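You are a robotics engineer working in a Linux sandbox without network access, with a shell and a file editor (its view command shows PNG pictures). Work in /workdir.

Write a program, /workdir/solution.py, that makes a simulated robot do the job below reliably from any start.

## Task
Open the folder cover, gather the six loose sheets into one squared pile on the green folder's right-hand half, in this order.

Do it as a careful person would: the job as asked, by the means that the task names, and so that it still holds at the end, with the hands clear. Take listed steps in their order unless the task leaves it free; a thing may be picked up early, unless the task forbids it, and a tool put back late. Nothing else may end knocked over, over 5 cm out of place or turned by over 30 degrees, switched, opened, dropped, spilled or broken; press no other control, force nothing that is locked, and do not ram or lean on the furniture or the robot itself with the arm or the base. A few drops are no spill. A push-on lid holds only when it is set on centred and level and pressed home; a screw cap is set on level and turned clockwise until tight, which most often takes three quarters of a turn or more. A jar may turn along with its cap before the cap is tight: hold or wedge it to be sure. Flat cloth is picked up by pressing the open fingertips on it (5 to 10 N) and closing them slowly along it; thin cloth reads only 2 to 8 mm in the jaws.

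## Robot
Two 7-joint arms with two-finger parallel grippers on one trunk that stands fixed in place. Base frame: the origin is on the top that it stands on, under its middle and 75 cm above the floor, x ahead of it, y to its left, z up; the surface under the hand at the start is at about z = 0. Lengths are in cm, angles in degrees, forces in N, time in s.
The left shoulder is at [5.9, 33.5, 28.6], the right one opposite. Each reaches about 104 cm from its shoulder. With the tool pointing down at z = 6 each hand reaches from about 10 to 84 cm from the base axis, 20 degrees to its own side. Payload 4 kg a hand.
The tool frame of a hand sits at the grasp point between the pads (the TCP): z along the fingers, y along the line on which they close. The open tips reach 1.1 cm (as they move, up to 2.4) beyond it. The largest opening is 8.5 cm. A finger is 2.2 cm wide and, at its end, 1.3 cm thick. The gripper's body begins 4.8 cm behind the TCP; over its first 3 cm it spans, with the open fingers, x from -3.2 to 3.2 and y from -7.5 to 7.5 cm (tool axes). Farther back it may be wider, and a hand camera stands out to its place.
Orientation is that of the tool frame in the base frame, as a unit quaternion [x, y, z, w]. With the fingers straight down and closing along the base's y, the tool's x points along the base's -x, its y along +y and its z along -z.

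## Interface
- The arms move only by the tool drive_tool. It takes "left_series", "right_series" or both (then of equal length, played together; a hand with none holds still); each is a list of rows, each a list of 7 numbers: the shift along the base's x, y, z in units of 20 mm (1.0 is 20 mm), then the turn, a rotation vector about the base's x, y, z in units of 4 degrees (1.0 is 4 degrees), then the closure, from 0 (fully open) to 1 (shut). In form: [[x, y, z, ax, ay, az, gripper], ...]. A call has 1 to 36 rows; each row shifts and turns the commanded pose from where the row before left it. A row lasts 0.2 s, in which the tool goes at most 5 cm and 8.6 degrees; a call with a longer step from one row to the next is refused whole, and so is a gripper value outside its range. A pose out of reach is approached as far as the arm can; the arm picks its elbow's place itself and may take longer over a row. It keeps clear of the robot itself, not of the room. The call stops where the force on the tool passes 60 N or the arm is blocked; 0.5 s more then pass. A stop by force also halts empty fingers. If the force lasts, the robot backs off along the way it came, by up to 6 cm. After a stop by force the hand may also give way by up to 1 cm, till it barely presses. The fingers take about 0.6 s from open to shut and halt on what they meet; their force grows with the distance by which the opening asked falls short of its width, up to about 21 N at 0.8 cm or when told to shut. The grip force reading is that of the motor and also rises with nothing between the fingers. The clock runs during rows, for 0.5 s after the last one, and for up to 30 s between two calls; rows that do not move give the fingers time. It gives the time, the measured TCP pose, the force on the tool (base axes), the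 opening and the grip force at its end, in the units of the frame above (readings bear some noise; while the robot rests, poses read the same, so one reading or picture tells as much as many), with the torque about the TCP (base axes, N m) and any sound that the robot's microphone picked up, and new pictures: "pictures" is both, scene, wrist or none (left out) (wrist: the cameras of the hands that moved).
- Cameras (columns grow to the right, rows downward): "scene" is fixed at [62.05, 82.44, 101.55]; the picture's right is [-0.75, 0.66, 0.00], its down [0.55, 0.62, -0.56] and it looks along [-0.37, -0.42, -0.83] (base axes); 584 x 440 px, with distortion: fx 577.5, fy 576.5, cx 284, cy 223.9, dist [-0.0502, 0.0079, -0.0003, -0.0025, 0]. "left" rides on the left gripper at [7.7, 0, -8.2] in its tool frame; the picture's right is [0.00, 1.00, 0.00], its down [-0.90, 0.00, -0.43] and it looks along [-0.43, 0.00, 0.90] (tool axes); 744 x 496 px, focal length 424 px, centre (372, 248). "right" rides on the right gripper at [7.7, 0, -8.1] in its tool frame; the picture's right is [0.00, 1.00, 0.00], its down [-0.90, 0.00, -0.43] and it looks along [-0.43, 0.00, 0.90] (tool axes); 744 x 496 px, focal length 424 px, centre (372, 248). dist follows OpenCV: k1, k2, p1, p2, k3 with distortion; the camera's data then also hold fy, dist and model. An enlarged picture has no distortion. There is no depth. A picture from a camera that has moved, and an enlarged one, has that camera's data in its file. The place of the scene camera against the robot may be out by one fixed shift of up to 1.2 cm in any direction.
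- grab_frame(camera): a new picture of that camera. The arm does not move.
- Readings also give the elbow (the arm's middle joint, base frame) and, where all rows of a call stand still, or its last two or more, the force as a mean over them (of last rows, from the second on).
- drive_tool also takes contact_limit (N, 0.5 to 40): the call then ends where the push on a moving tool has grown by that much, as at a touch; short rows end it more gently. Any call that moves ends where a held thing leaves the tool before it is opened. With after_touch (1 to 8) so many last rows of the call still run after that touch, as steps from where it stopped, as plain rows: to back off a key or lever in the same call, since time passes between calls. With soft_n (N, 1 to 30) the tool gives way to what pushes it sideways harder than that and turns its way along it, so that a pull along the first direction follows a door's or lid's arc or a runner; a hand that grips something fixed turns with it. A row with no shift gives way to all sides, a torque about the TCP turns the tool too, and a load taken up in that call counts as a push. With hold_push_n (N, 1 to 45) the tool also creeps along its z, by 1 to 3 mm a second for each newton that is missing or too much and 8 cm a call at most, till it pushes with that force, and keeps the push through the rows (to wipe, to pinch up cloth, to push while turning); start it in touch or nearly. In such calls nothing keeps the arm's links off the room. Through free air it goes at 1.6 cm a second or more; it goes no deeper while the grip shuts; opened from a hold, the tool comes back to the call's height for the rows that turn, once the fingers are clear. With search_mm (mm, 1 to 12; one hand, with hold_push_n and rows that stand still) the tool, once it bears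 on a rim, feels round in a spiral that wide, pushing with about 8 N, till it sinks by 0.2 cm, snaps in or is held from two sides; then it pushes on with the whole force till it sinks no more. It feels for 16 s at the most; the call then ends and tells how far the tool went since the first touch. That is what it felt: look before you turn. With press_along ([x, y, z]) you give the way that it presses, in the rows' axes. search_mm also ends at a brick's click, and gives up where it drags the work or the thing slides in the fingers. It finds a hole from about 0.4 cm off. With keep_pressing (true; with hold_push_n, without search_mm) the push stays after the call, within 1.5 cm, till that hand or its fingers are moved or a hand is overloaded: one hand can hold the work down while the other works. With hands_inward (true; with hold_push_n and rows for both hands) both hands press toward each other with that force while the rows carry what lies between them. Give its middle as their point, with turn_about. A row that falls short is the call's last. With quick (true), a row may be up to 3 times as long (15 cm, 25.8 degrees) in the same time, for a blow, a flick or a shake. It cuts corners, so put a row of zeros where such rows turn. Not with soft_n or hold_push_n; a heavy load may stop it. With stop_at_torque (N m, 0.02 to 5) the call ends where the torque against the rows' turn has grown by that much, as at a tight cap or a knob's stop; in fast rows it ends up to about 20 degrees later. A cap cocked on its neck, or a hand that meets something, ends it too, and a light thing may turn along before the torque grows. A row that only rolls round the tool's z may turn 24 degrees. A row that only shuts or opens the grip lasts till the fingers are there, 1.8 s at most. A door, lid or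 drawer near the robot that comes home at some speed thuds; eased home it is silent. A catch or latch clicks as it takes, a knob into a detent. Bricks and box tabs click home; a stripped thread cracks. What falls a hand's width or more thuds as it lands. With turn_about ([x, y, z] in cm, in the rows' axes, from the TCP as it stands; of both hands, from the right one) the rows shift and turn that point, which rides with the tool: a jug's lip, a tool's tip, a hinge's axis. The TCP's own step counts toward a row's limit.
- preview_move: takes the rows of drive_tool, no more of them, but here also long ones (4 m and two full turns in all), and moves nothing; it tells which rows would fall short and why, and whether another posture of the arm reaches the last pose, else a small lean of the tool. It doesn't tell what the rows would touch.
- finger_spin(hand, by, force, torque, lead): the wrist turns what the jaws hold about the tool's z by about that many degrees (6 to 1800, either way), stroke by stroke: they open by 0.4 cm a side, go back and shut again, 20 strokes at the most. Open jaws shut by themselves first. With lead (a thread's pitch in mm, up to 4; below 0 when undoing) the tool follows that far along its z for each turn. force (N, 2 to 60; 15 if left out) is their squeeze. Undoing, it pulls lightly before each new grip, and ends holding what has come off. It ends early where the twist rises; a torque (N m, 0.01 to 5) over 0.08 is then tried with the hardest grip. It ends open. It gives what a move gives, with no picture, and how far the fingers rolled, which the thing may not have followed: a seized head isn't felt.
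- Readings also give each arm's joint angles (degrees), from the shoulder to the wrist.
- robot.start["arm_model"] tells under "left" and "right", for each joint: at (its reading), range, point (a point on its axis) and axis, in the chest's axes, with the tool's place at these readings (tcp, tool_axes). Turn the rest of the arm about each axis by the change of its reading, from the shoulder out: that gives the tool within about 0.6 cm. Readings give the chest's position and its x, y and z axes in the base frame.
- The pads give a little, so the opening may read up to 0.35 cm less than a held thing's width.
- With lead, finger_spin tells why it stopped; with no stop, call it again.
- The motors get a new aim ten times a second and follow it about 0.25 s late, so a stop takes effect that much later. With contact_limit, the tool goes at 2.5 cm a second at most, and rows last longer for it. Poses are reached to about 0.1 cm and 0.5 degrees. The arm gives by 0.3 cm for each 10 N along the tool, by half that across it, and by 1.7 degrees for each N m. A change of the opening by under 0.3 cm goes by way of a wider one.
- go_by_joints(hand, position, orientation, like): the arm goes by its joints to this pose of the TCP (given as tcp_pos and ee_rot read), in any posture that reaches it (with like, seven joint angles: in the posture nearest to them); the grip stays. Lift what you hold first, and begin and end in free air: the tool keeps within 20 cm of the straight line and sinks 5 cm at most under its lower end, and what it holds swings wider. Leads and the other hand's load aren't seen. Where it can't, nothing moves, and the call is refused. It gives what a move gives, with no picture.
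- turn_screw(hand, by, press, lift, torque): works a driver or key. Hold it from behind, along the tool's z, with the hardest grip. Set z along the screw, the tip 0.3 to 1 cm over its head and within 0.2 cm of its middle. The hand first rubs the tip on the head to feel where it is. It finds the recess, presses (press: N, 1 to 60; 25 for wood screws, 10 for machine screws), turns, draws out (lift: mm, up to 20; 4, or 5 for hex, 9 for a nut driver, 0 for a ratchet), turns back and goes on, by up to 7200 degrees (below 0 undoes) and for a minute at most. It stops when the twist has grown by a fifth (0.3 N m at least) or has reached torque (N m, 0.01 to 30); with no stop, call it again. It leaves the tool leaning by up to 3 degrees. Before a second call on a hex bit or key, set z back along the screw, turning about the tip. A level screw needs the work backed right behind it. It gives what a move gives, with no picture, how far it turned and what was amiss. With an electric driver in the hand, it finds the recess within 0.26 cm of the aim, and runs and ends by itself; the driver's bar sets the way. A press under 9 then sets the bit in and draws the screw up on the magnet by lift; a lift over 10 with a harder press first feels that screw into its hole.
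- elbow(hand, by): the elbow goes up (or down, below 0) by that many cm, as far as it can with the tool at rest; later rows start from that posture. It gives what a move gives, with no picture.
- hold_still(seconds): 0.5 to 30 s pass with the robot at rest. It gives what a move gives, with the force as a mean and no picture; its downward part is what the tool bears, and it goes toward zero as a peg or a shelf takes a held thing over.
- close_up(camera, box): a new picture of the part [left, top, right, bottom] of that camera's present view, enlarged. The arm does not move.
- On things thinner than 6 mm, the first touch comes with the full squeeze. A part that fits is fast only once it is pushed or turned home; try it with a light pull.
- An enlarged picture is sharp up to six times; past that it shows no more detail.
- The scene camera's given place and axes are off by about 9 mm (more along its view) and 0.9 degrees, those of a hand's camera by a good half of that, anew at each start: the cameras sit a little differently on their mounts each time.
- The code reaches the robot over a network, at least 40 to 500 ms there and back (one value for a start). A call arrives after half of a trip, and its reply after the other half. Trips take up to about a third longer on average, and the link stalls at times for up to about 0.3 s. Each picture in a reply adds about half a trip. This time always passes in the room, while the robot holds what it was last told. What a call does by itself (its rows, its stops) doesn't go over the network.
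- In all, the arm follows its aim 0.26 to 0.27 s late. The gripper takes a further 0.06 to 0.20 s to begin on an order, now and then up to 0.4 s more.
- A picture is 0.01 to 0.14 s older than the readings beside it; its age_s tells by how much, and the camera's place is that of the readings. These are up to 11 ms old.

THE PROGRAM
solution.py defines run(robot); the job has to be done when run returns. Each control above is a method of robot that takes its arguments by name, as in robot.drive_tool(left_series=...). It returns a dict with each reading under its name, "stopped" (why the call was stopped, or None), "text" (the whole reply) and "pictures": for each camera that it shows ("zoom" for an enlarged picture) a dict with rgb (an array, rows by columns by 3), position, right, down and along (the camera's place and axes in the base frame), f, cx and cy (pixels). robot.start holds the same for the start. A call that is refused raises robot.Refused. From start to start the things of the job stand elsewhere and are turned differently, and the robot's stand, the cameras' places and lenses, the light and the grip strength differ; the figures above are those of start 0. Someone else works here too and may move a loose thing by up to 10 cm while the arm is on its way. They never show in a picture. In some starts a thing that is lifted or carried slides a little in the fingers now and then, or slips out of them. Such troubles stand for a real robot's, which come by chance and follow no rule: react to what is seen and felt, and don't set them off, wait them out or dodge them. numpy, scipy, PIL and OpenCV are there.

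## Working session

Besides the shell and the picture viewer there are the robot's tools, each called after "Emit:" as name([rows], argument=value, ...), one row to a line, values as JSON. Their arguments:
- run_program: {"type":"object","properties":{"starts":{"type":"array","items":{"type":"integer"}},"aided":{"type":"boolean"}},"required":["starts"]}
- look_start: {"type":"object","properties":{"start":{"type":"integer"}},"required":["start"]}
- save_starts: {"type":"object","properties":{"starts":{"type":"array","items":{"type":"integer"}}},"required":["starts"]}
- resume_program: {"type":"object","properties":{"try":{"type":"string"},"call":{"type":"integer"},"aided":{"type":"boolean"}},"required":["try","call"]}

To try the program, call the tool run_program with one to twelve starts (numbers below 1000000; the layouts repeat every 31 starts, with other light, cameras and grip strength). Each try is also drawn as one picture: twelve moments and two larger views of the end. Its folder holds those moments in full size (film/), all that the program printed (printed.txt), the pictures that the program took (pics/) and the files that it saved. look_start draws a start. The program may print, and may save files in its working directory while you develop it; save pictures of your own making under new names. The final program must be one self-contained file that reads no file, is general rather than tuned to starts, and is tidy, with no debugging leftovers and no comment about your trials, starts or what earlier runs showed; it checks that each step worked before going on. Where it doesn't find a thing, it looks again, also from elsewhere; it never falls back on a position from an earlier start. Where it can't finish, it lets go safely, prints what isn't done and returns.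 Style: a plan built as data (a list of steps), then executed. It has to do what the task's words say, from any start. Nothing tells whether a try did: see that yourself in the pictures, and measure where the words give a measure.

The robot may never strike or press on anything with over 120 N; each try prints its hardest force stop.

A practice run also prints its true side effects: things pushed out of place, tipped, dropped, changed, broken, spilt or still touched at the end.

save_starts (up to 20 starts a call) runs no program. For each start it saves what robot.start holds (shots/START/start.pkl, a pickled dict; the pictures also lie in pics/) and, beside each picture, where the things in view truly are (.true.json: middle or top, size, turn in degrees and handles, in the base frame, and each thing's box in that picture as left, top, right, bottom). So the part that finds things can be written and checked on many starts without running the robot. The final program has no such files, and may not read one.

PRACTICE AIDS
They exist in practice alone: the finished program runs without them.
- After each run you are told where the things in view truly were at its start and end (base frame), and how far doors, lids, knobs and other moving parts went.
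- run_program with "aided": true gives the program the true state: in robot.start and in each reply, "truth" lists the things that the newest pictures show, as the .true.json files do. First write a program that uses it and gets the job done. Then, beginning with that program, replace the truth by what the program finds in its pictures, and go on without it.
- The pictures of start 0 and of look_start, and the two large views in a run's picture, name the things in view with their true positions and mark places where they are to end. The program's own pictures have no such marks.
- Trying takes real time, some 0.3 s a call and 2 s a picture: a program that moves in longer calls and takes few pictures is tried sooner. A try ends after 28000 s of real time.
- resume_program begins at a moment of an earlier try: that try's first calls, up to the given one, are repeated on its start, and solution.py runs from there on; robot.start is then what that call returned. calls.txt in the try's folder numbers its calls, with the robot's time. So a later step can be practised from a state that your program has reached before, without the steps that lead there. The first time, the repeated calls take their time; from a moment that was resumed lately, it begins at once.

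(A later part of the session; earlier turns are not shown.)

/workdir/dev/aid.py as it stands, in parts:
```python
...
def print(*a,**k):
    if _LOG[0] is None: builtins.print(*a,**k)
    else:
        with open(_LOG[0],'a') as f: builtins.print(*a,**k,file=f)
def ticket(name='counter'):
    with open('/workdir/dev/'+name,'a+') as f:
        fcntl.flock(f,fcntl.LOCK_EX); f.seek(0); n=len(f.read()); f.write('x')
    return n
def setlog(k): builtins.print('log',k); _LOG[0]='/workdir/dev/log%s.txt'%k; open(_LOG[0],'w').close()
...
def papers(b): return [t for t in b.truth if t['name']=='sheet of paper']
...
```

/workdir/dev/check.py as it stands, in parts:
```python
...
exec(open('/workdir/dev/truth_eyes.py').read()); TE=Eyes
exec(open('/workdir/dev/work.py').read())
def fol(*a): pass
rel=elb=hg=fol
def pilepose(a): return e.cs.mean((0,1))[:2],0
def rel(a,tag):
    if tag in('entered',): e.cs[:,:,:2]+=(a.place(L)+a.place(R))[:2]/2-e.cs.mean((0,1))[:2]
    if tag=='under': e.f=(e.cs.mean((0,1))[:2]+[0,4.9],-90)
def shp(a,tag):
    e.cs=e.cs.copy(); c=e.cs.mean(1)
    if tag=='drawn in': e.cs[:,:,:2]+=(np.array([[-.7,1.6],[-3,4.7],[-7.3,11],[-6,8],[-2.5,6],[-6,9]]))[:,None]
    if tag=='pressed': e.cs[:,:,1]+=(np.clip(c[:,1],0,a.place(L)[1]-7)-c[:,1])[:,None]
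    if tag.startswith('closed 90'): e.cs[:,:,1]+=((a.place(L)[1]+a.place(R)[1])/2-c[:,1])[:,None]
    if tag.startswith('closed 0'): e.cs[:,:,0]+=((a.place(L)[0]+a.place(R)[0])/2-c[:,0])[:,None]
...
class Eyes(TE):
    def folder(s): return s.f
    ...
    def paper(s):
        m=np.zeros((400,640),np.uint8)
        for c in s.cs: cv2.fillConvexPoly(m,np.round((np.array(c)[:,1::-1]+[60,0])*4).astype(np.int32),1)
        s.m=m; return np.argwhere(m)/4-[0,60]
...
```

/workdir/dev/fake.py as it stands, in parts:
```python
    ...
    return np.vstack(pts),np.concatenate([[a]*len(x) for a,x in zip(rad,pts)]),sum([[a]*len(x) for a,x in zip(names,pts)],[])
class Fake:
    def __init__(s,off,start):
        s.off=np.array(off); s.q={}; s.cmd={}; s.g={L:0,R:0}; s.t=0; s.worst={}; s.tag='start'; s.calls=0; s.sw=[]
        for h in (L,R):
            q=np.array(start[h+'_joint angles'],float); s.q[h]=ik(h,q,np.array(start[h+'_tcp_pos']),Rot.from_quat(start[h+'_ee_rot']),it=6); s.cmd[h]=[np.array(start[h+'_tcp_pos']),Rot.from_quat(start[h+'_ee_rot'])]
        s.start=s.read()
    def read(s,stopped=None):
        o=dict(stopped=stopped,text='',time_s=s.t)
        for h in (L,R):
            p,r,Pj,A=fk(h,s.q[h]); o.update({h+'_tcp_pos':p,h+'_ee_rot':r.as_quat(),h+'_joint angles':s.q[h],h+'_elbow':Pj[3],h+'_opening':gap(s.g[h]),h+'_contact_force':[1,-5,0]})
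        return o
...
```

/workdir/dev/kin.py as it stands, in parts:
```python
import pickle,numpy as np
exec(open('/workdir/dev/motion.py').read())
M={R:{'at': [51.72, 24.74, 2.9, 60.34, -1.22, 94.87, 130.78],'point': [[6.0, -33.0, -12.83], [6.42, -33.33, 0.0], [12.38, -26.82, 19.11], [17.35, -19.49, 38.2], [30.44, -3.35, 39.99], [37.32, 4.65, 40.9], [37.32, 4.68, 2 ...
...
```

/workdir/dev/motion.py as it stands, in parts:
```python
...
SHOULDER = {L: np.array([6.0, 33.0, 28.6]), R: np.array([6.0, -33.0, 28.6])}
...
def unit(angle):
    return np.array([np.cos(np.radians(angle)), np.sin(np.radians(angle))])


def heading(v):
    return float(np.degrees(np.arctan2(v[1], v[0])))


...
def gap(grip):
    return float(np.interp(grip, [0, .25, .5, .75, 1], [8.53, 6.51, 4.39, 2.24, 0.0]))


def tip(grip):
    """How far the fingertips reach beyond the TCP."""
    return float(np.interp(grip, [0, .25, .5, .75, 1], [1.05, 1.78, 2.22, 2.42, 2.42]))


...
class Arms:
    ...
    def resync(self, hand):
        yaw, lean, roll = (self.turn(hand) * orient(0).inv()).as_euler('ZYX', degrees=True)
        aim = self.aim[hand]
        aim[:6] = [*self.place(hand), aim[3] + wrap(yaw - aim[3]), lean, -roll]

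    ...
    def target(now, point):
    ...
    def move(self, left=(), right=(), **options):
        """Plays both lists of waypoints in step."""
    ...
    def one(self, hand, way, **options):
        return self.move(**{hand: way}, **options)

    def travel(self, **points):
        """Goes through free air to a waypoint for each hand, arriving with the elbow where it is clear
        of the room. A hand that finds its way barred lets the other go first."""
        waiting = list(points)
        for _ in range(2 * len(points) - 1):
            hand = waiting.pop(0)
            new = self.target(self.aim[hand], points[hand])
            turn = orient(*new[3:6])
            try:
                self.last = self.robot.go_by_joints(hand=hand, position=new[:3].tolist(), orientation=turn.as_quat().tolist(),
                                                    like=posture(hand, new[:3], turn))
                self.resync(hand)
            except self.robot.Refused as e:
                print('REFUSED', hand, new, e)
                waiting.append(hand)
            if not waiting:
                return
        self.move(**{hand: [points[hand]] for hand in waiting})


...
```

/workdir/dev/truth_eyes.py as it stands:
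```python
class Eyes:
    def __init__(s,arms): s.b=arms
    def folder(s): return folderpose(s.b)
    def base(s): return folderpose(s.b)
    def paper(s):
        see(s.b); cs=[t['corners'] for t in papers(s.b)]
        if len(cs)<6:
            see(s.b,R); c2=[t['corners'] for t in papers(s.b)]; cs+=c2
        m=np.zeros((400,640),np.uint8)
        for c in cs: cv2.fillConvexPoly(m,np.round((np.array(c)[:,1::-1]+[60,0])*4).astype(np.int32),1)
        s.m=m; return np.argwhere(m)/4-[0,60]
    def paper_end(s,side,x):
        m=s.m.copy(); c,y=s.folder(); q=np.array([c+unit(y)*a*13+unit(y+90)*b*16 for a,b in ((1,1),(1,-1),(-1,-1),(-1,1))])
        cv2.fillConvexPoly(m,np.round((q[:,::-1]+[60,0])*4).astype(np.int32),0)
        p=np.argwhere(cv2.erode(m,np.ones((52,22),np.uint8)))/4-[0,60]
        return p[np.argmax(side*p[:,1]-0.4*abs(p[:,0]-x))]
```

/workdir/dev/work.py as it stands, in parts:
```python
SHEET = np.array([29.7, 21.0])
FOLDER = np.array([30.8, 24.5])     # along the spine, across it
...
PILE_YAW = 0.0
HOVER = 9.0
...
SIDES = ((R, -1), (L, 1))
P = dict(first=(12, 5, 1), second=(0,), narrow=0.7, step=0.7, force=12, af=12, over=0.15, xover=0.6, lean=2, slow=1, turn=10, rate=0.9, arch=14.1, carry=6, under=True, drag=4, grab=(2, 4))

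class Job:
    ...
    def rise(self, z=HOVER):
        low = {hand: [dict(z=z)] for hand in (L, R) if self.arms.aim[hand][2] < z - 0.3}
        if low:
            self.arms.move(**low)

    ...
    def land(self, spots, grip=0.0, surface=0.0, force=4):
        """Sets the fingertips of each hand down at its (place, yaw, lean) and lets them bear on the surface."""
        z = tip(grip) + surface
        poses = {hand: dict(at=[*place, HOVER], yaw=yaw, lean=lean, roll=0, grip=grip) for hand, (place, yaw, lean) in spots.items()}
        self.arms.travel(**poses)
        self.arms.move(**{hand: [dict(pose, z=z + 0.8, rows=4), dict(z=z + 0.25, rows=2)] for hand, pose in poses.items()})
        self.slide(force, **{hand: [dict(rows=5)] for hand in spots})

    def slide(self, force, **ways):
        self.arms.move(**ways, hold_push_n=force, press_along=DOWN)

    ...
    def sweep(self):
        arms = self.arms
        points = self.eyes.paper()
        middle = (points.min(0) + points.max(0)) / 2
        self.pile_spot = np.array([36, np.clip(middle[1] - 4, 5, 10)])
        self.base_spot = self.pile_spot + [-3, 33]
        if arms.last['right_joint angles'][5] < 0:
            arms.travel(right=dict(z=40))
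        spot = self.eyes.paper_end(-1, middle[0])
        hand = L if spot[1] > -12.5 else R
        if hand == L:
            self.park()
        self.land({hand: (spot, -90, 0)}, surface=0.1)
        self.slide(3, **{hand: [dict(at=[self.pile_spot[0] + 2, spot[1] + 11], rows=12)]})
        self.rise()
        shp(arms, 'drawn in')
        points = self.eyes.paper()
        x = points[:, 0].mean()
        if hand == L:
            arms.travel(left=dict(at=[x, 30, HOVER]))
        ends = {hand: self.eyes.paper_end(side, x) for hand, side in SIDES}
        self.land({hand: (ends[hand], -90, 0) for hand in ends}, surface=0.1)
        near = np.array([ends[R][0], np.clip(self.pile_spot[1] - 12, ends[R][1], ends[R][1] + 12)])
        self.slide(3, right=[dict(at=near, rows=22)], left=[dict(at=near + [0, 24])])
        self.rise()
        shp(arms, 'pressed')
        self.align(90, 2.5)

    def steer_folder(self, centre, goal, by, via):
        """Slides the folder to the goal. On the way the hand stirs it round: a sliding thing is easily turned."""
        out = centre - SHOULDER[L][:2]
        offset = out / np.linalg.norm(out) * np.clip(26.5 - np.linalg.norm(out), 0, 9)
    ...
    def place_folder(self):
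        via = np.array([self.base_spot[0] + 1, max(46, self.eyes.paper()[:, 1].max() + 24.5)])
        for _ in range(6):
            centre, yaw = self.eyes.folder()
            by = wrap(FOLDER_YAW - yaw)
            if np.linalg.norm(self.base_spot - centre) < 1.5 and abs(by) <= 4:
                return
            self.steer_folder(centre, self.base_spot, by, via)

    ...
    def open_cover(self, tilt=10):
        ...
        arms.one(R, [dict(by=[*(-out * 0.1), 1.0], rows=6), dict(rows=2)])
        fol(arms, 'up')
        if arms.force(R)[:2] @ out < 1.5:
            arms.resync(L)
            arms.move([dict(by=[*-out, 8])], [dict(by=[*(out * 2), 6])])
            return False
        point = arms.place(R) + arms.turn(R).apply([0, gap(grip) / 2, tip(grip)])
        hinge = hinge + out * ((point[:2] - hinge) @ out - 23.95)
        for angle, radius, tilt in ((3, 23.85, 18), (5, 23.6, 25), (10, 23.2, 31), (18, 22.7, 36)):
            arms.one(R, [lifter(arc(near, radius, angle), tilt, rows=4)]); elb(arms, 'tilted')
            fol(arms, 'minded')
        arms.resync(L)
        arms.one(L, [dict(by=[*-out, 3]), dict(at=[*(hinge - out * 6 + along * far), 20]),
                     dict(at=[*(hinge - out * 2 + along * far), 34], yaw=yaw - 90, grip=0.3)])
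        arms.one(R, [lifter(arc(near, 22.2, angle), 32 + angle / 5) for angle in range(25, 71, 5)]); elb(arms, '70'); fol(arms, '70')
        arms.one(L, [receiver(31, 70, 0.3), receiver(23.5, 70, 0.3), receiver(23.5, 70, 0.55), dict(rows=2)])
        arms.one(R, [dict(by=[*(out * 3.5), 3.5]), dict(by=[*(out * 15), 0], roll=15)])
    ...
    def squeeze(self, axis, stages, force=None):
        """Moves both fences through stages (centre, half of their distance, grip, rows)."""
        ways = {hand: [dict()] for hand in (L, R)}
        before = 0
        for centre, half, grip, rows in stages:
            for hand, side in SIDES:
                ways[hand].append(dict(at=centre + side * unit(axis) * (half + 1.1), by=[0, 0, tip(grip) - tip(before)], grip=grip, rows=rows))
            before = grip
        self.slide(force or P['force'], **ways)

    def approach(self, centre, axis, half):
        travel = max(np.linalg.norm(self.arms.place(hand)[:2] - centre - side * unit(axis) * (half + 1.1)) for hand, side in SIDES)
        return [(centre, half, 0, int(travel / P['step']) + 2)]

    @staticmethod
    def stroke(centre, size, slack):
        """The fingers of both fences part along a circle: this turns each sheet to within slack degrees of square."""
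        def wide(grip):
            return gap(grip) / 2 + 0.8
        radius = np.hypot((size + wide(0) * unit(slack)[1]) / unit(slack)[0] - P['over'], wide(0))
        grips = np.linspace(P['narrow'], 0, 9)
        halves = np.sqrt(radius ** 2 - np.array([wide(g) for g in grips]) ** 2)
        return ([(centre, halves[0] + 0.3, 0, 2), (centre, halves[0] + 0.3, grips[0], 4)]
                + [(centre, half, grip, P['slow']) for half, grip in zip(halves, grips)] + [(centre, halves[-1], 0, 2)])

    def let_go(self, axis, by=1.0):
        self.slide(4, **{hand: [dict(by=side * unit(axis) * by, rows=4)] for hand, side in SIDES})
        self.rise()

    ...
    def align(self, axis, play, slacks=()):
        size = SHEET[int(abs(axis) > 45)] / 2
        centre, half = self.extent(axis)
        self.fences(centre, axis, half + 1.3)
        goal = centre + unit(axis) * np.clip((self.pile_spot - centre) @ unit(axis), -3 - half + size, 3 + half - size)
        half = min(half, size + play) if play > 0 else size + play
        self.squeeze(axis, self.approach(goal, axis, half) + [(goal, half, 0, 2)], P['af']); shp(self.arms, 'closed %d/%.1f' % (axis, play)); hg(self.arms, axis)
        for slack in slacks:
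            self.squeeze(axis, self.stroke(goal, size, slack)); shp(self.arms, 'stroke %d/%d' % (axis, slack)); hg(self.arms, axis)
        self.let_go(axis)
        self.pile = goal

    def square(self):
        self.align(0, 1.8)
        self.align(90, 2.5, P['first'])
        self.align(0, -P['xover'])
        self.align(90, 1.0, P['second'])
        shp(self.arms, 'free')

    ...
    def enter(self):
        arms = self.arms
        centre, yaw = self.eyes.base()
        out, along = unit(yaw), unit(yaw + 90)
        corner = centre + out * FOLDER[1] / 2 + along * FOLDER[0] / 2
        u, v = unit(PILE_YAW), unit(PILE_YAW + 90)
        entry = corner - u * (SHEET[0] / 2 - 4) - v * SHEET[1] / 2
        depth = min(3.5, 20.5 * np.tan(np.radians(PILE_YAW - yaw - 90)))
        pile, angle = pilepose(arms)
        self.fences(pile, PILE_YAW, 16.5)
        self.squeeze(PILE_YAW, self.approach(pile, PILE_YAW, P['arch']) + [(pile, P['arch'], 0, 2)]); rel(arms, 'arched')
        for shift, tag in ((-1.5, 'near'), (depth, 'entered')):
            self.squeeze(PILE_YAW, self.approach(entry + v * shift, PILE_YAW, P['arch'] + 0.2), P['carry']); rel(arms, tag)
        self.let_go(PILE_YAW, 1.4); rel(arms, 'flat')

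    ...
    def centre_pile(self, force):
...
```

View /workdir/dev/v.png

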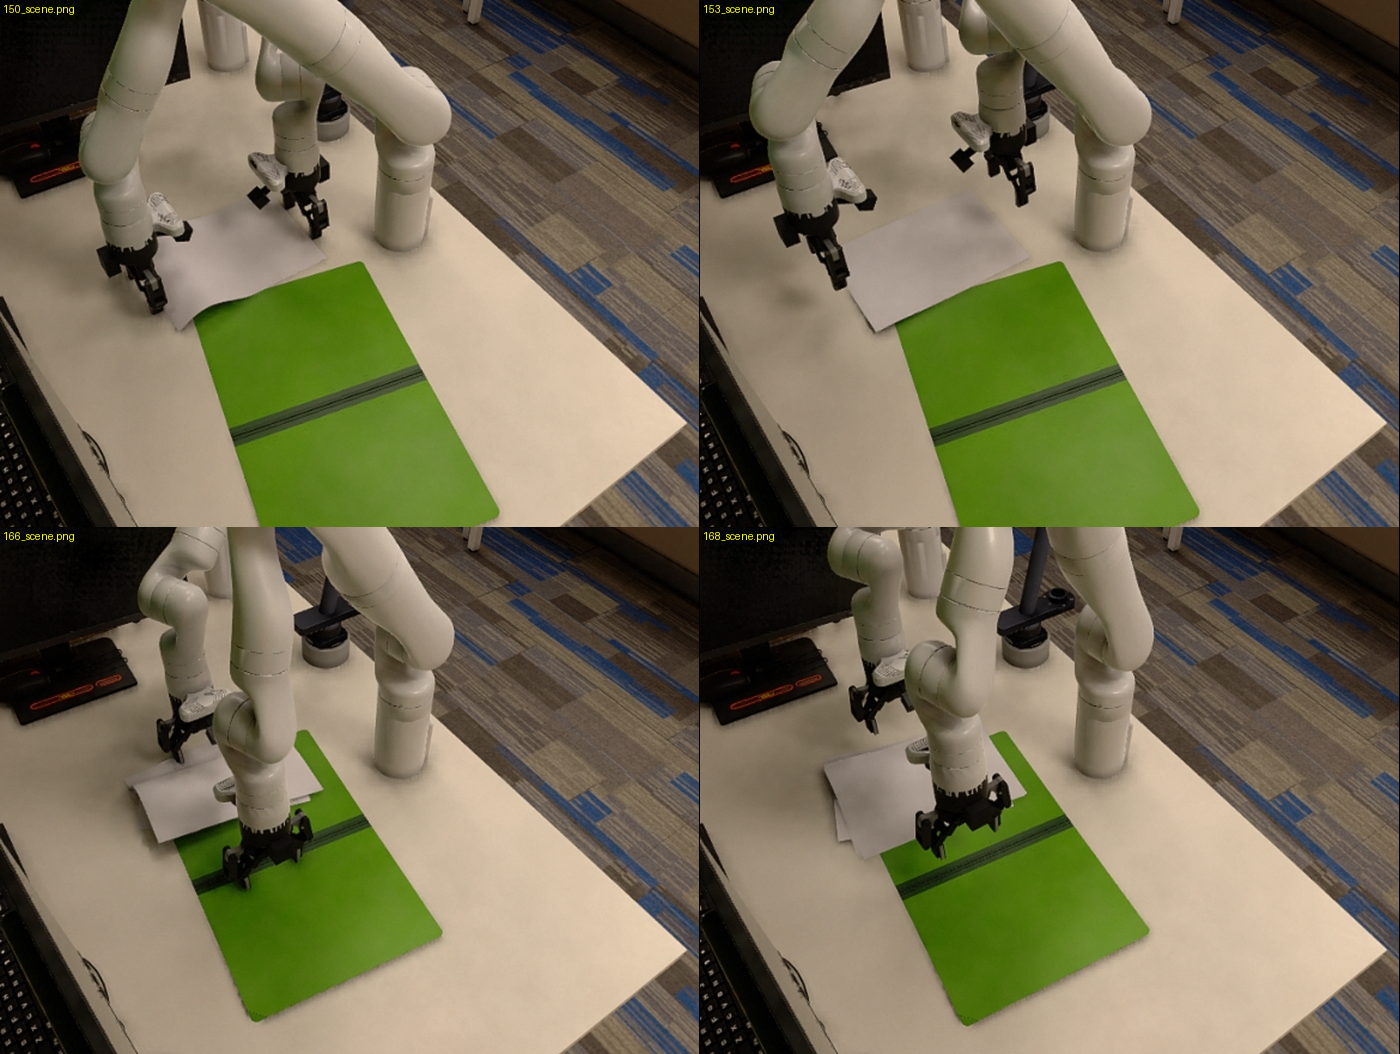

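```bash
cd /workdir; rm -f dev/counter dev/log*.txt dev/joints*.txt; cp dev/work.py dev/work_v3.py
python - <<'EOF'
s=open('dev/motion.py').read()
s=s.replace("""        waiting = list(points)
""","""        if L in points:     # a long swing would bulge out towards the far side of the desk
            now, new = self.aim[L][:2], self.target(self.aim[L], points[L])[:2]
            share = 1 - 18 / max(np.linalg.norm(new - now), 1)
            if share > 0.3:
                via = now + (new - now) * share
                swing = heading(via - SHOULDER[L][:2]) - heading(now - SHOULDER[L][:2])
                self.one(L, [dict(at=[max(via[0], 33), via[1]], yaw=self.aim[L][3] + swing)])
        waiting = list(points)
""")
open('dev/motion.py','w').write(s)
s=open('dev/work.py').read()
s=s.replace("near + [0, 24]","near + [0, 27]")
s=s.replace("""        shp(arms, 'pressed')
""","""        shp(arms, 'pressed')
        centre, yaw = self.eyes.folder()
        short = self.eyes.paper()[:, 1].max() + 5 - centre[1] + FOLDER / 2 @ abs(unit(yaw))
        if short > 0:
            self.steer_folder(centre, centre + [0, short + 1], 0, None)
""")
s=s.replace("via = np.array([self.base_spot[0] + 1, max(46, ","via = np.array([31.5, max(47, ")
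s=s.replace("((3, 23.85, 18), (5, 23.6, 25), (10, 23.2, 31), (18, 22.7, 36))","((3, 23.55, 16), (5, 23.35, 23), (10, 23.0, 31), (18, 22.6, 36))")
old=s[s.index("    @staticmethod\n    def stroke"):s.index("    def let_go")]
new='''    def stroke(self, centre, axis, size, slack):
        """The fingers of both fences part along a circle: this turns each sheet to within slack degrees of square."""
        def wide(grip):
            return gap(grip) / 2 + 0.8
        radius = np.hypot((size + wide(0) * unit(slack)[1]) / unit(slack)[0] - P['over'], wide(0))
        grips = np.linspace(P['narrow'], 0, 9)
        halves = np.sqrt(radius ** 2 - np.array([wide(g) for g in grips]) ** 2)
        self.squeeze(axis, [(centre, halves[0] + 0.5, 0, 3)], 4)
        self.arms.move(**{hand: [dict(z=tip(grips[0]) + 0.3, rows=2), dict(grip=grips[0], rows=3), dict(rows=2)] for hand in (L, R)})
        self.squeeze(axis, [(centre, halves[0] + 0.5, grips[0], 5)]
                     + [(centre, half, grip, P['slow']) for half, grip in zip(halves, grips)] + [(centre, halves[-1], 0, 2)])

'''
s=s.replace(old,new)
s=s.replace("self.squeeze(axis, self.stroke(goal, size, slack))","self.stroke(goal, axis, size, slack)")
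s=s.replace("        before = 0\n","        before = self.arms.aim[L][6]\n")
old=s[s.index("        self.squeeze(PILE_YAW, self.approach(pile, PILE_YAW, P['arch'])"):s.index("        for shift, tag in ((-1.5")]
new='''        self.squeeze(PILE_YAW, self.approach(pile, PILE_YAW, 14.85))
        start = pile - u * (14.85 - P['arch'] + 0.1)
        self.squeeze(PILE_YAW, [(start, P['arch'], 0, 6), (start, P['arch'], 0, 2)]); rel(arms, 'arched')
'''
s=s.replace(old,new)
s=s.replace("entry = corner - u * (SHEET[0] / 2 - 4)","entry = corner - u * (SHEET[0] / 2 - P['inset'])").replace("grab=(2, 4))","grab=(2, 4), inset=4.5)")
open('dev/work.py','w').write(s)
EOF
cat > dev/exp1.py <<'EOF'
def trial(j):
    arms=j.arms
    centre,yaw=j.eyes.base(); pile,angle=pilepose(arms)
    u,v=unit(angle),unit(angle+90)
    def spot(c,y): return c-unit(y)*15.5+unit(y+90)*3
    def corner(c,y): return (c+unit(y)*12.25+unit(y+90)*15.4-pile)@np.array([u,v]).T
    def pose(k,y): return pile+k[0]*u+k[1]*v-unit(y)*12.25-unit(y+90)*15.4
    arms.travel(left=dict(at=[*spot(centre,yaw),HOVER],yaw=yaw+180))
    j.land({R:(pile-v*9.2,angle-90,0)},surface=0.3,force=8)
    arms.one(R,[dict(rows=2)],hold_push_n=10,keep_pressing=True)
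    j.land({L:(spot(centre,yaw),yaw+180,0)},surface=0.3,force=8)
    see(arms); C0=np.array([t['corners'] for t in papers(arms)]); k0=corner(centre,yaw); y1=angle-90
    def go(k,y,rows=3):
        j.slide(10,left=[dict(at=spot(pose(k,y),y),yaw=y+180,rows=rows)])
    def state(tag):
        c,y=j.eyes.base(); C=np.array([t['corners'] for t in papers(arms)])
        d=np.linalg.norm((C-C0)[...,:2],axis=2) if C.shape==C0.shape else np.zeros((6,4))
        z=max(t['top_z'] for t in papers(arms))
        return d.max(),'%s k%s y%.0f d%s z%.1f'%(tag,corner(c,y).round(1),y-y1,d.max(1).round(1),z)
    paths=dict(diag=[(k0,yaw),(k0+[0,-3],yaw),(np.array([15.4,-7]),y1)],
               side=[(k0,yaw),(k0+[0,-2],yaw),(np.array([16,k0[1]-3]),yaw),(np.array([16,k0[1]-6]),yaw),(np.array([15.4,-7]),y1)])
    for name in P['order']:
        w=paths[name]; pts=[]
        for (a,ya),(b,yb) in zip(w,w[1:]):
            n=int(np.ceil(np.linalg.norm(b-a)/2)); pts+=[(a+(b-a)*i/n,ya+(yb-ya)*i/n) for i in range(1,n+1)]
        base=state('')[0]; catches=0; prev=w[0]; worst=0
        for k,y in pts:
            go(k,y); d,t=state(name); worst=max(worst,d)
            for side in (1,-1,2):
                if d<base+0.5: break
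                catches+=1; print('CATCH',t)
                if catches==1: j.arms.robot.close_up(camera='scene',box=zoombox(arms,[*(pile+k[0]*u+k[1]*v),0]))
                back=(prev[0]-k)/np.linalg.norm(prev[0]-k); lat=np.array([back[1],-back[0]])*side*1.2
                go(k+back*3,y,4); base,t=state('  back'); print(t)
                j.slide(10,left=[dict(at=spot(pose(q,y),y),yaw=y+180,rows=3) for q in (k+back*3+lat,k+lat,k)]); d,t=state('  again'); print(t)
            prev=(k,y)
            if catches>5: break
        print('TRIAL',name,'catches',catches,'worst %.1f'%worst,state('end')[1])
        if name is P['order'][-1] or catches>5: break
        j.slide(10,left=[dict(at=spot(pose(k,y),y),yaw=y+180,rows=2) for k,y in pts[::-1][1:]+[w[0]]]); print(state('  out')[1])
    arms.resync(R); j.rise(); rel(arms,'released')
def zoombox(arms,p):
    pic=see(arms); d=np.array(p)-pic['position']; x=pic['cx']+pic['f']*(d@pic['right'])/(d@pic['along']); y=pic['cy']+pic['f']*(d@pic['down'])/(d@pic['along'])
    H,W=pic['rgb'].shape[:2]; l=int(np.clip(x-80,0,W-160)); t=int(np.clip(y-60,0,H-120)); return [l,t,l+160,t+120]
EOF
cat > solution.py <<'EOF'
for _f in ('motion','aid','truth_eyes','work','exp1'): exec(open('/workdir/dev/%s.py'%_f).read())
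def run(robot):
    k=ticket(); setlog(k)
    class S(str): pass
    P['order']=[S(x) for x in (('side','diag','side','diag') if k%2 else ('diag','side','diag','side'))]
    P['drag']=(3,5)[k//2%2]
    j=Job(Rec(robot,k)); a=j.arms; shp(a,'start'); fol(a,'start')
    j.sweep()
    for _ in range(3):
        j.place_folder(); j.open_cover(); see(a)
        if T(a,'folder cover')['now']>150: break
    j.square(); j.enter(); trial(j); j.centre_pile(P['drag'])
EOF
sed -i 's/^class Fake:/class Fake:\n    class Refused(Exception): pass/' dev/fake.py
ST=sweep,place_folder,open_cover,square,enter timeout 550 python dev/check.py 0 1 9 28 2>&1 | cut -c1-220
```

```text
start 0 (0, 0)
   sweep t 53;   place_folder t 82;   open_cover t 129;   square t 222;   enter t 244;
   ('sweep', 'r rmon') (1.5, ('upper', [17.0, 0.0, 16.0]))
   ('open_cover', 'arms') (1.5, ('wrist', 'cam', [39.0, 47.0, 22.0], [23.0, 49.0, 26.0]))
   ('square', 'l keyb') (1.7, ('body', [63.0, 10.0, 1.0]))
   ('square', 'arms') (-2.0, ('upper', 'wrist', [54.0, 25.0, 12.0], [14.0, 10.0, 9.0]))
   ('square', 'r rmon') (1.4, ('upper', [21.0, 10.0, 1.0]))
   ('enter', 'arms') (0.7, ('cam', 'cam', [36.0, 22.0, 9.0], [18.0, 10.0, 9.0]))
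   time 244 calls 99
start 1 (5, 5)
   sweep t 56;   place_folder t 80;   open_cover t 126;   square t 221;   enter t 243;
   ('open_cover', 'arms') (1.5, ('wrist', 'cam', [39.0, 48.0, 22.0], [23.0, 49.0, 26.0]))
   ('open_cover', 'r low') (-0.2, [20.0, 33.0, 10.0])
   ('square', 'l keyb') (1.7, ('body', [68.0, 10.0, 1.0]))
   ('square', 'arms') (-3.0, ('upper', 'wrist', [57.0, 25.0, 12.0], [20.0, 32.0, 28.0]))
   ('enter', 'arms') (0.7, ('cam', 'cam', [36.0, 22.0, 9.0], [18.0, 10.0, 9.0]))
   time 243 calls 98
start 9 (0, -20)
   sweep t 53;   place_folder t 87;   open_cover t 133;   square t 226;   enter t 249;
   ('open_cover', 'arms') (1.5, ('wrist', 'cam', [39.0, 43.0, 22.0], [23.0, 44.0, 26.0]))
   ('open_cover', 'r low') (0.6, [20.0, 28.0, 10.0])
   ('square', 'l lmon') (0.7, ('body', [63.0, 5.0, 9.0]))
   ('square', 'l keyb') (1.7, ('body', [63.0, 5.0, 1.0]))
   ('square', 'arms') (0.1, ('upper', 'body', [54.0, 20.0, 12.0], [20.0, 27.0, 28.0]))
   ('enter', 'arms') (1.5, ('cam', 'cam', [36.0, 17.0, 9.0], [18.0, 5.0, 9.0]))
   time 249 calls 101
start 28 (-5, -20)
   sweep t 56;   place_folder t 89;   open_cover t 136;   square t 229;   enter t 251;
   ('sweep', 'r pole') (-0.2, ('upper', [34.0, -8.0, 9.0]))
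   ('sweep', 'r joint') (1.2, (np.int64(6), 114, [37.0, 6.0, 40.0]))
   ('open_cover', 'l lmon') (1.3, ('cam', [44.0, 69.0, 14.0]))
   ('open_cover', 'arms') (1.5, ('wrist', 'cam', [39.0, 43.0, 22.0], [23.0, 44.0, 26.0]))
   ('open_cover', 'r pole') (1.8, ('upper', [20.0, 28.0, 10.0]))
   ('square', 'l lmon') (-0.3, ('body', [58.0, 5.0, 9.0]))
   ('square', 'l keyb') (1.7, ('body', [58.0, 5.0, 1.0]))
   ('square', 'arms') (0.9, ('cam', 'cam', [36.0, 16.0, 1.0], [36.0, -6.0, 1.0]))
   ('enter', 'arms') (1.7, ('cam', 'cam', [36.0, 17.0, 9.0], [18.0, 5.0, 9.0]))
   time 251 calls 102
```

```bash
cd /workdir && cat solution.py && cat dev/motion.py
```

```text
for _f in ('motion','aid','truth_eyes','work','exp1'): exec(open('/workdir/dev/%s.py'%_f).read())
def run(robot):
    k=ticket(); setlog(k)
    class S(str): pass
    P['order']=[S(x) for x in (('side','diag','side','diag') if k%2 else ('diag','side','diag','side'))]
    P['drag']=(3,5)[k//2%2]
    j=Job(Rec(robot,k)); a=j.arms; shp(a,'start'); fol(a,'start')
    j.sweep()
    for _ in range(3):
        j.place_folder(); j.open_cover(); see(a)
        if T(a,'folder cover')['now']>150: break
    j.square(); j.enter(); trial(j); j.centre_pile(P['drag'])
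import re
import numpy as np
import cv2
from itertools import zip_longest
from scipy.spatial.transform import Rotation as Rot

L, R = 'left', 'right'
SHOULDER = {L: np.array([6.0, 33.0, 28.6]), R: np.array([6.0, -33.0, 28.6])}
UPPER_ARM, FOREARM, HAND = 42.1, 31.4, 31.0
DOWN = [0, 0, -1]
FIELDS = dict(z=2, yaw=3, lean=4, roll=5, grip=6)


class Trouble(Exception):
    """A step did not go as planned."""


def unit(angle):
    return np.array([np.cos(np.radians(angle)), np.sin(np.radians(angle))])


def heading(v):
    return float(np.degrees(np.arctan2(v[1], v[0])))


def wrap(angle, period=360):
    return (angle + period / 2) % period - period / 2


def orient(yaw, lean=0.0, roll=0.0):
    """Fingers down; the hand camera stands out towards -unit(yaw)."""
    return Rot.from_euler('ZYX', [yaw, 180 + lean, roll], degrees=True)


def gap(grip):
    return float(np.interp(grip, [0, .25, .5, .75, 1], [8.53, 6.51, 4.39, 2.24, 0.0]))


def tip(grip):
    """How far the fingertips reach beyond the TCP."""
    return float(np.interp(grip, [0, .25, .5, .75, 1], [1.05, 1.78, 2.22, 2.42, 2.42]))


def least_rows(a, b):
    return int(np.ceil(max(np.linalg.norm((b - a)[:3]) / 4, np.linalg.norm((b - a)[3:6]) / 8)))


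def row(a, b):
    spin = (orient(*b[3:6]) * orient(*a[3:6]).inv()).as_rotvec(degrees=True)
    return [*map(float, (b - a)[:3] / 2), *map(float, spin / 4), float(np.clip(b[6], 0, 1))]


class Arms:
    """Turns waypoints into rows. A waypoint is a dict: at (place), by (shift), z, yaw, lean, roll,
    grip, and rows (the least number of rows to spend on it)."""

    def __init__(self, robot):
        self.robot = robot
        self.last = robot.start if 'left_tcp_pos' in robot.start else robot.hold_still(seconds=0.5)
        self.aim = {hand: np.array([0, 0, 0, 0, 0, 0, 1 - self.last[hand + '_opening'] / 8.53]) for hand in (L, R)}
        for hand in (L, R):
            self.resync(hand)

    def place(self, hand):
        return np.array(self.last[hand + '_tcp_pos'], float)

    def turn(self, hand):
        return Rot.from_quat(self.last[hand + '_ee_rot'])

    def force(self, hand):
        return np.array(self.last[hand + '_contact_force'], float)

    def resync(self, hand):
        yaw, lean, roll = (self.turn(hand) * orient(0).inv()).as_euler('ZYX', degrees=True)
        aim = self.aim[hand]
        aim[:6] = [*self.place(hand), aim[3] + wrap(yaw - aim[3]), lean, -roll]

    @staticmethod
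    def target(now, point):
        new = now.copy()
        at = point.get('at', ())
        new[:len(at)] = at
        by = point.get('by', ())
        new[:len(by)] += by
        for name, index in FIELDS.items():
            new[index] = point.get(name, new[index])
        if 'yaw' in point:
            new[3] = now[3] + wrap(new[3] - now[3])
        return new

    def move(self, left=(), right=(), **options):
        """Plays both lists of waypoints in step."""
        ways = {hand: way for hand, way in ((L, left), (R, right)) if len(way)}
        poses = {hand: [self.aim[hand]] for hand in ways}
        for points in zip_longest(*ways.values(), fillvalue={}):
            legs = {hand: (poses[hand][-1], self.target(poses[hand][-1], point)) for hand, point in zip(ways, points)}
            count = max([point.get('rows', 1) for point in points] + [least_rows(a, b) for a, b in legs.values()])
            for hand, (a, b) in legs.items():
                poses[hand] += list(np.linspace(a, b, count + 1)[1:])
        done, total = 0, len(poses[hand]) - 1
        while done < total:
            part = {hand: poses[hand][done:done + 37] for hand in ways}
            self.last = self.robot.drive_tool(
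                **{hand + '_series': [row(a, b) for a, b in zip(way, way[1:])] for hand, way in part.items()}, **options)
            stopped, short = self.last['stopped'] or '', 'out of reach' in self.last['text']
            brushed = re.search(r'row (\d+).*held thing left', stopped)
            done += int(brushed[1]) if brushed else 36
            for hand in ways:
                self.aim[hand] = poses[hand][min(done, total)].copy()
                if stopped or short:
                    self.resync(hand)
                elif 'hold_push_n' in options:
                    self.aim[hand][2] = self.place(hand)[2] - 0.03 * options['hold_push_n']
            if brushed:     # paper that slips off a finger ends the call: take up the way again
                print('BRUSHED', stopped[:40])
                for hand in ways:
                    rest = np.array(poses[hand][min(done, total):])
                    if 'hold_push_n' in options:
                        rest[:, 2] += self.aim[hand][2] - rest[0, 2]
                    poses[hand] = [*np.linspace(self.aim[hand], rest[0], 3), *rest[1:]]
                done, total = 0, len(poses[hand]) - 1
            elif short or stopped:
                print('SHORT' if short else 'STOP', stopped[:150], [l for l in self.last['text'].split('\n') if 'reach' in l], {h: self.aim[h].round(1) for h in ways})
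                return

    def one(self, hand, way, **options):
        return self.move(**{hand: way}, **options)

    def travel(self, **points):
        """Goes through free air to a waypoint for each hand, arriving with the elbow where it is clear
        of the room. A hand that finds its way barred lets the other go first."""
        if L in points:     # a long swing would bulge out towards the far side of the desk
            now, new = self.aim[L][:2], self.target(self.aim[L], points[L])[:2]
            share = 1 - 18 / max(np.linalg.norm(new - now), 1)
            if share > 0.3:
                via = now + (new - now) * share
                swing = heading(via - SHOULDER[L][:2]) - heading(now - SHOULDER[L][:2])
                self.one(L, [dict(at=[max(via[0], 33), via[1]], yaw=self.aim[L][3] + swing)])
        waiting = list(points)
        for _ in range(2 * len(points) - 1):
            hand = waiting.pop(0)
            new = self.target(self.aim[hand], points[hand])
            turn = orient(*new[3:6])
            try:
                self.last = self.robot.go_by_joints(hand=hand, position=new[:3].tolist(), orientation=turn.as_quat().tolist(),
                                                    like=posture(hand, new[:3], turn))
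                self.resync(hand)
            except self.robot.Refused as e:
                print('REFUSED', hand, new, e)
                waiting.append(hand)
            if not waiting:
                return
        self.move(**{hand: [points[hand]] for hand in waiting})


def posture(hand, place, turn):
    """Joint angles for a pose. The right upper arm points across to the left, away
    from what stands beside its shoulder; the left elbow is uppermost."""
    mirror = np.diag([1, 1 if hand == R else -1, 1])
    tool = Rot.from_matrix(mirror @ turn.as_matrix() @ mirror)
    wrist = mirror @ (place - SHOULDER[hand]) - tool.apply([0, 0, HAND])
    span = np.linalg.norm(wrist)
    axis = wrist / span
    side = np.cross([0, 0, 1], axis) / np.hypot(*axis[:2])
    along = min((span ** 2 + UPPER_ARM ** 2 - FOREARM ** 2) / (2 * span), UPPER_ARM)
    elbows = [axis * along + np.sqrt(UPPER_ARM ** 2 - along ** 2) * (unit(a) @ [np.cross(axis, side), side])
              for a in (range(0, 81) if hand == R else [0])]
    elbow = min(elbows, key=lambda e: abs(heading(e) - 83))

    def pointing(v):
        return [heading(v), np.degrees(np.arctan2(np.hypot(*v[:2]), v[2]))]

    first = pointing(elbow)
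    upper = Rot.from_euler('ZY', first, degrees=True)
    second = pointing(upper.inv().apply(wrist - elbow))
    third = ((upper * Rot.from_euler('ZY', second, degrees=True)).inv() * tool).as_euler('ZYZ', degrees=True)
    joints = (*first, -second[0], second[1], -third[0], third[1], 180 - third[2])
    return [float(wrap(q)) for q in joints]


def toe(point, outward, tilt, grip, side, **more):
    """The waypoint that puts the inner tip edge of the lower finger at this point."""
    yaw = outward - 90 * side
    offset = orient(yaw, 0, tilt * side).apply([0, side * gap(grip) / 2, tip(grip)])
    return dict(at=np.asarray(point, float) - offset, yaw=yaw, lean=0, roll=tilt * side, grip=grip, **more)
```

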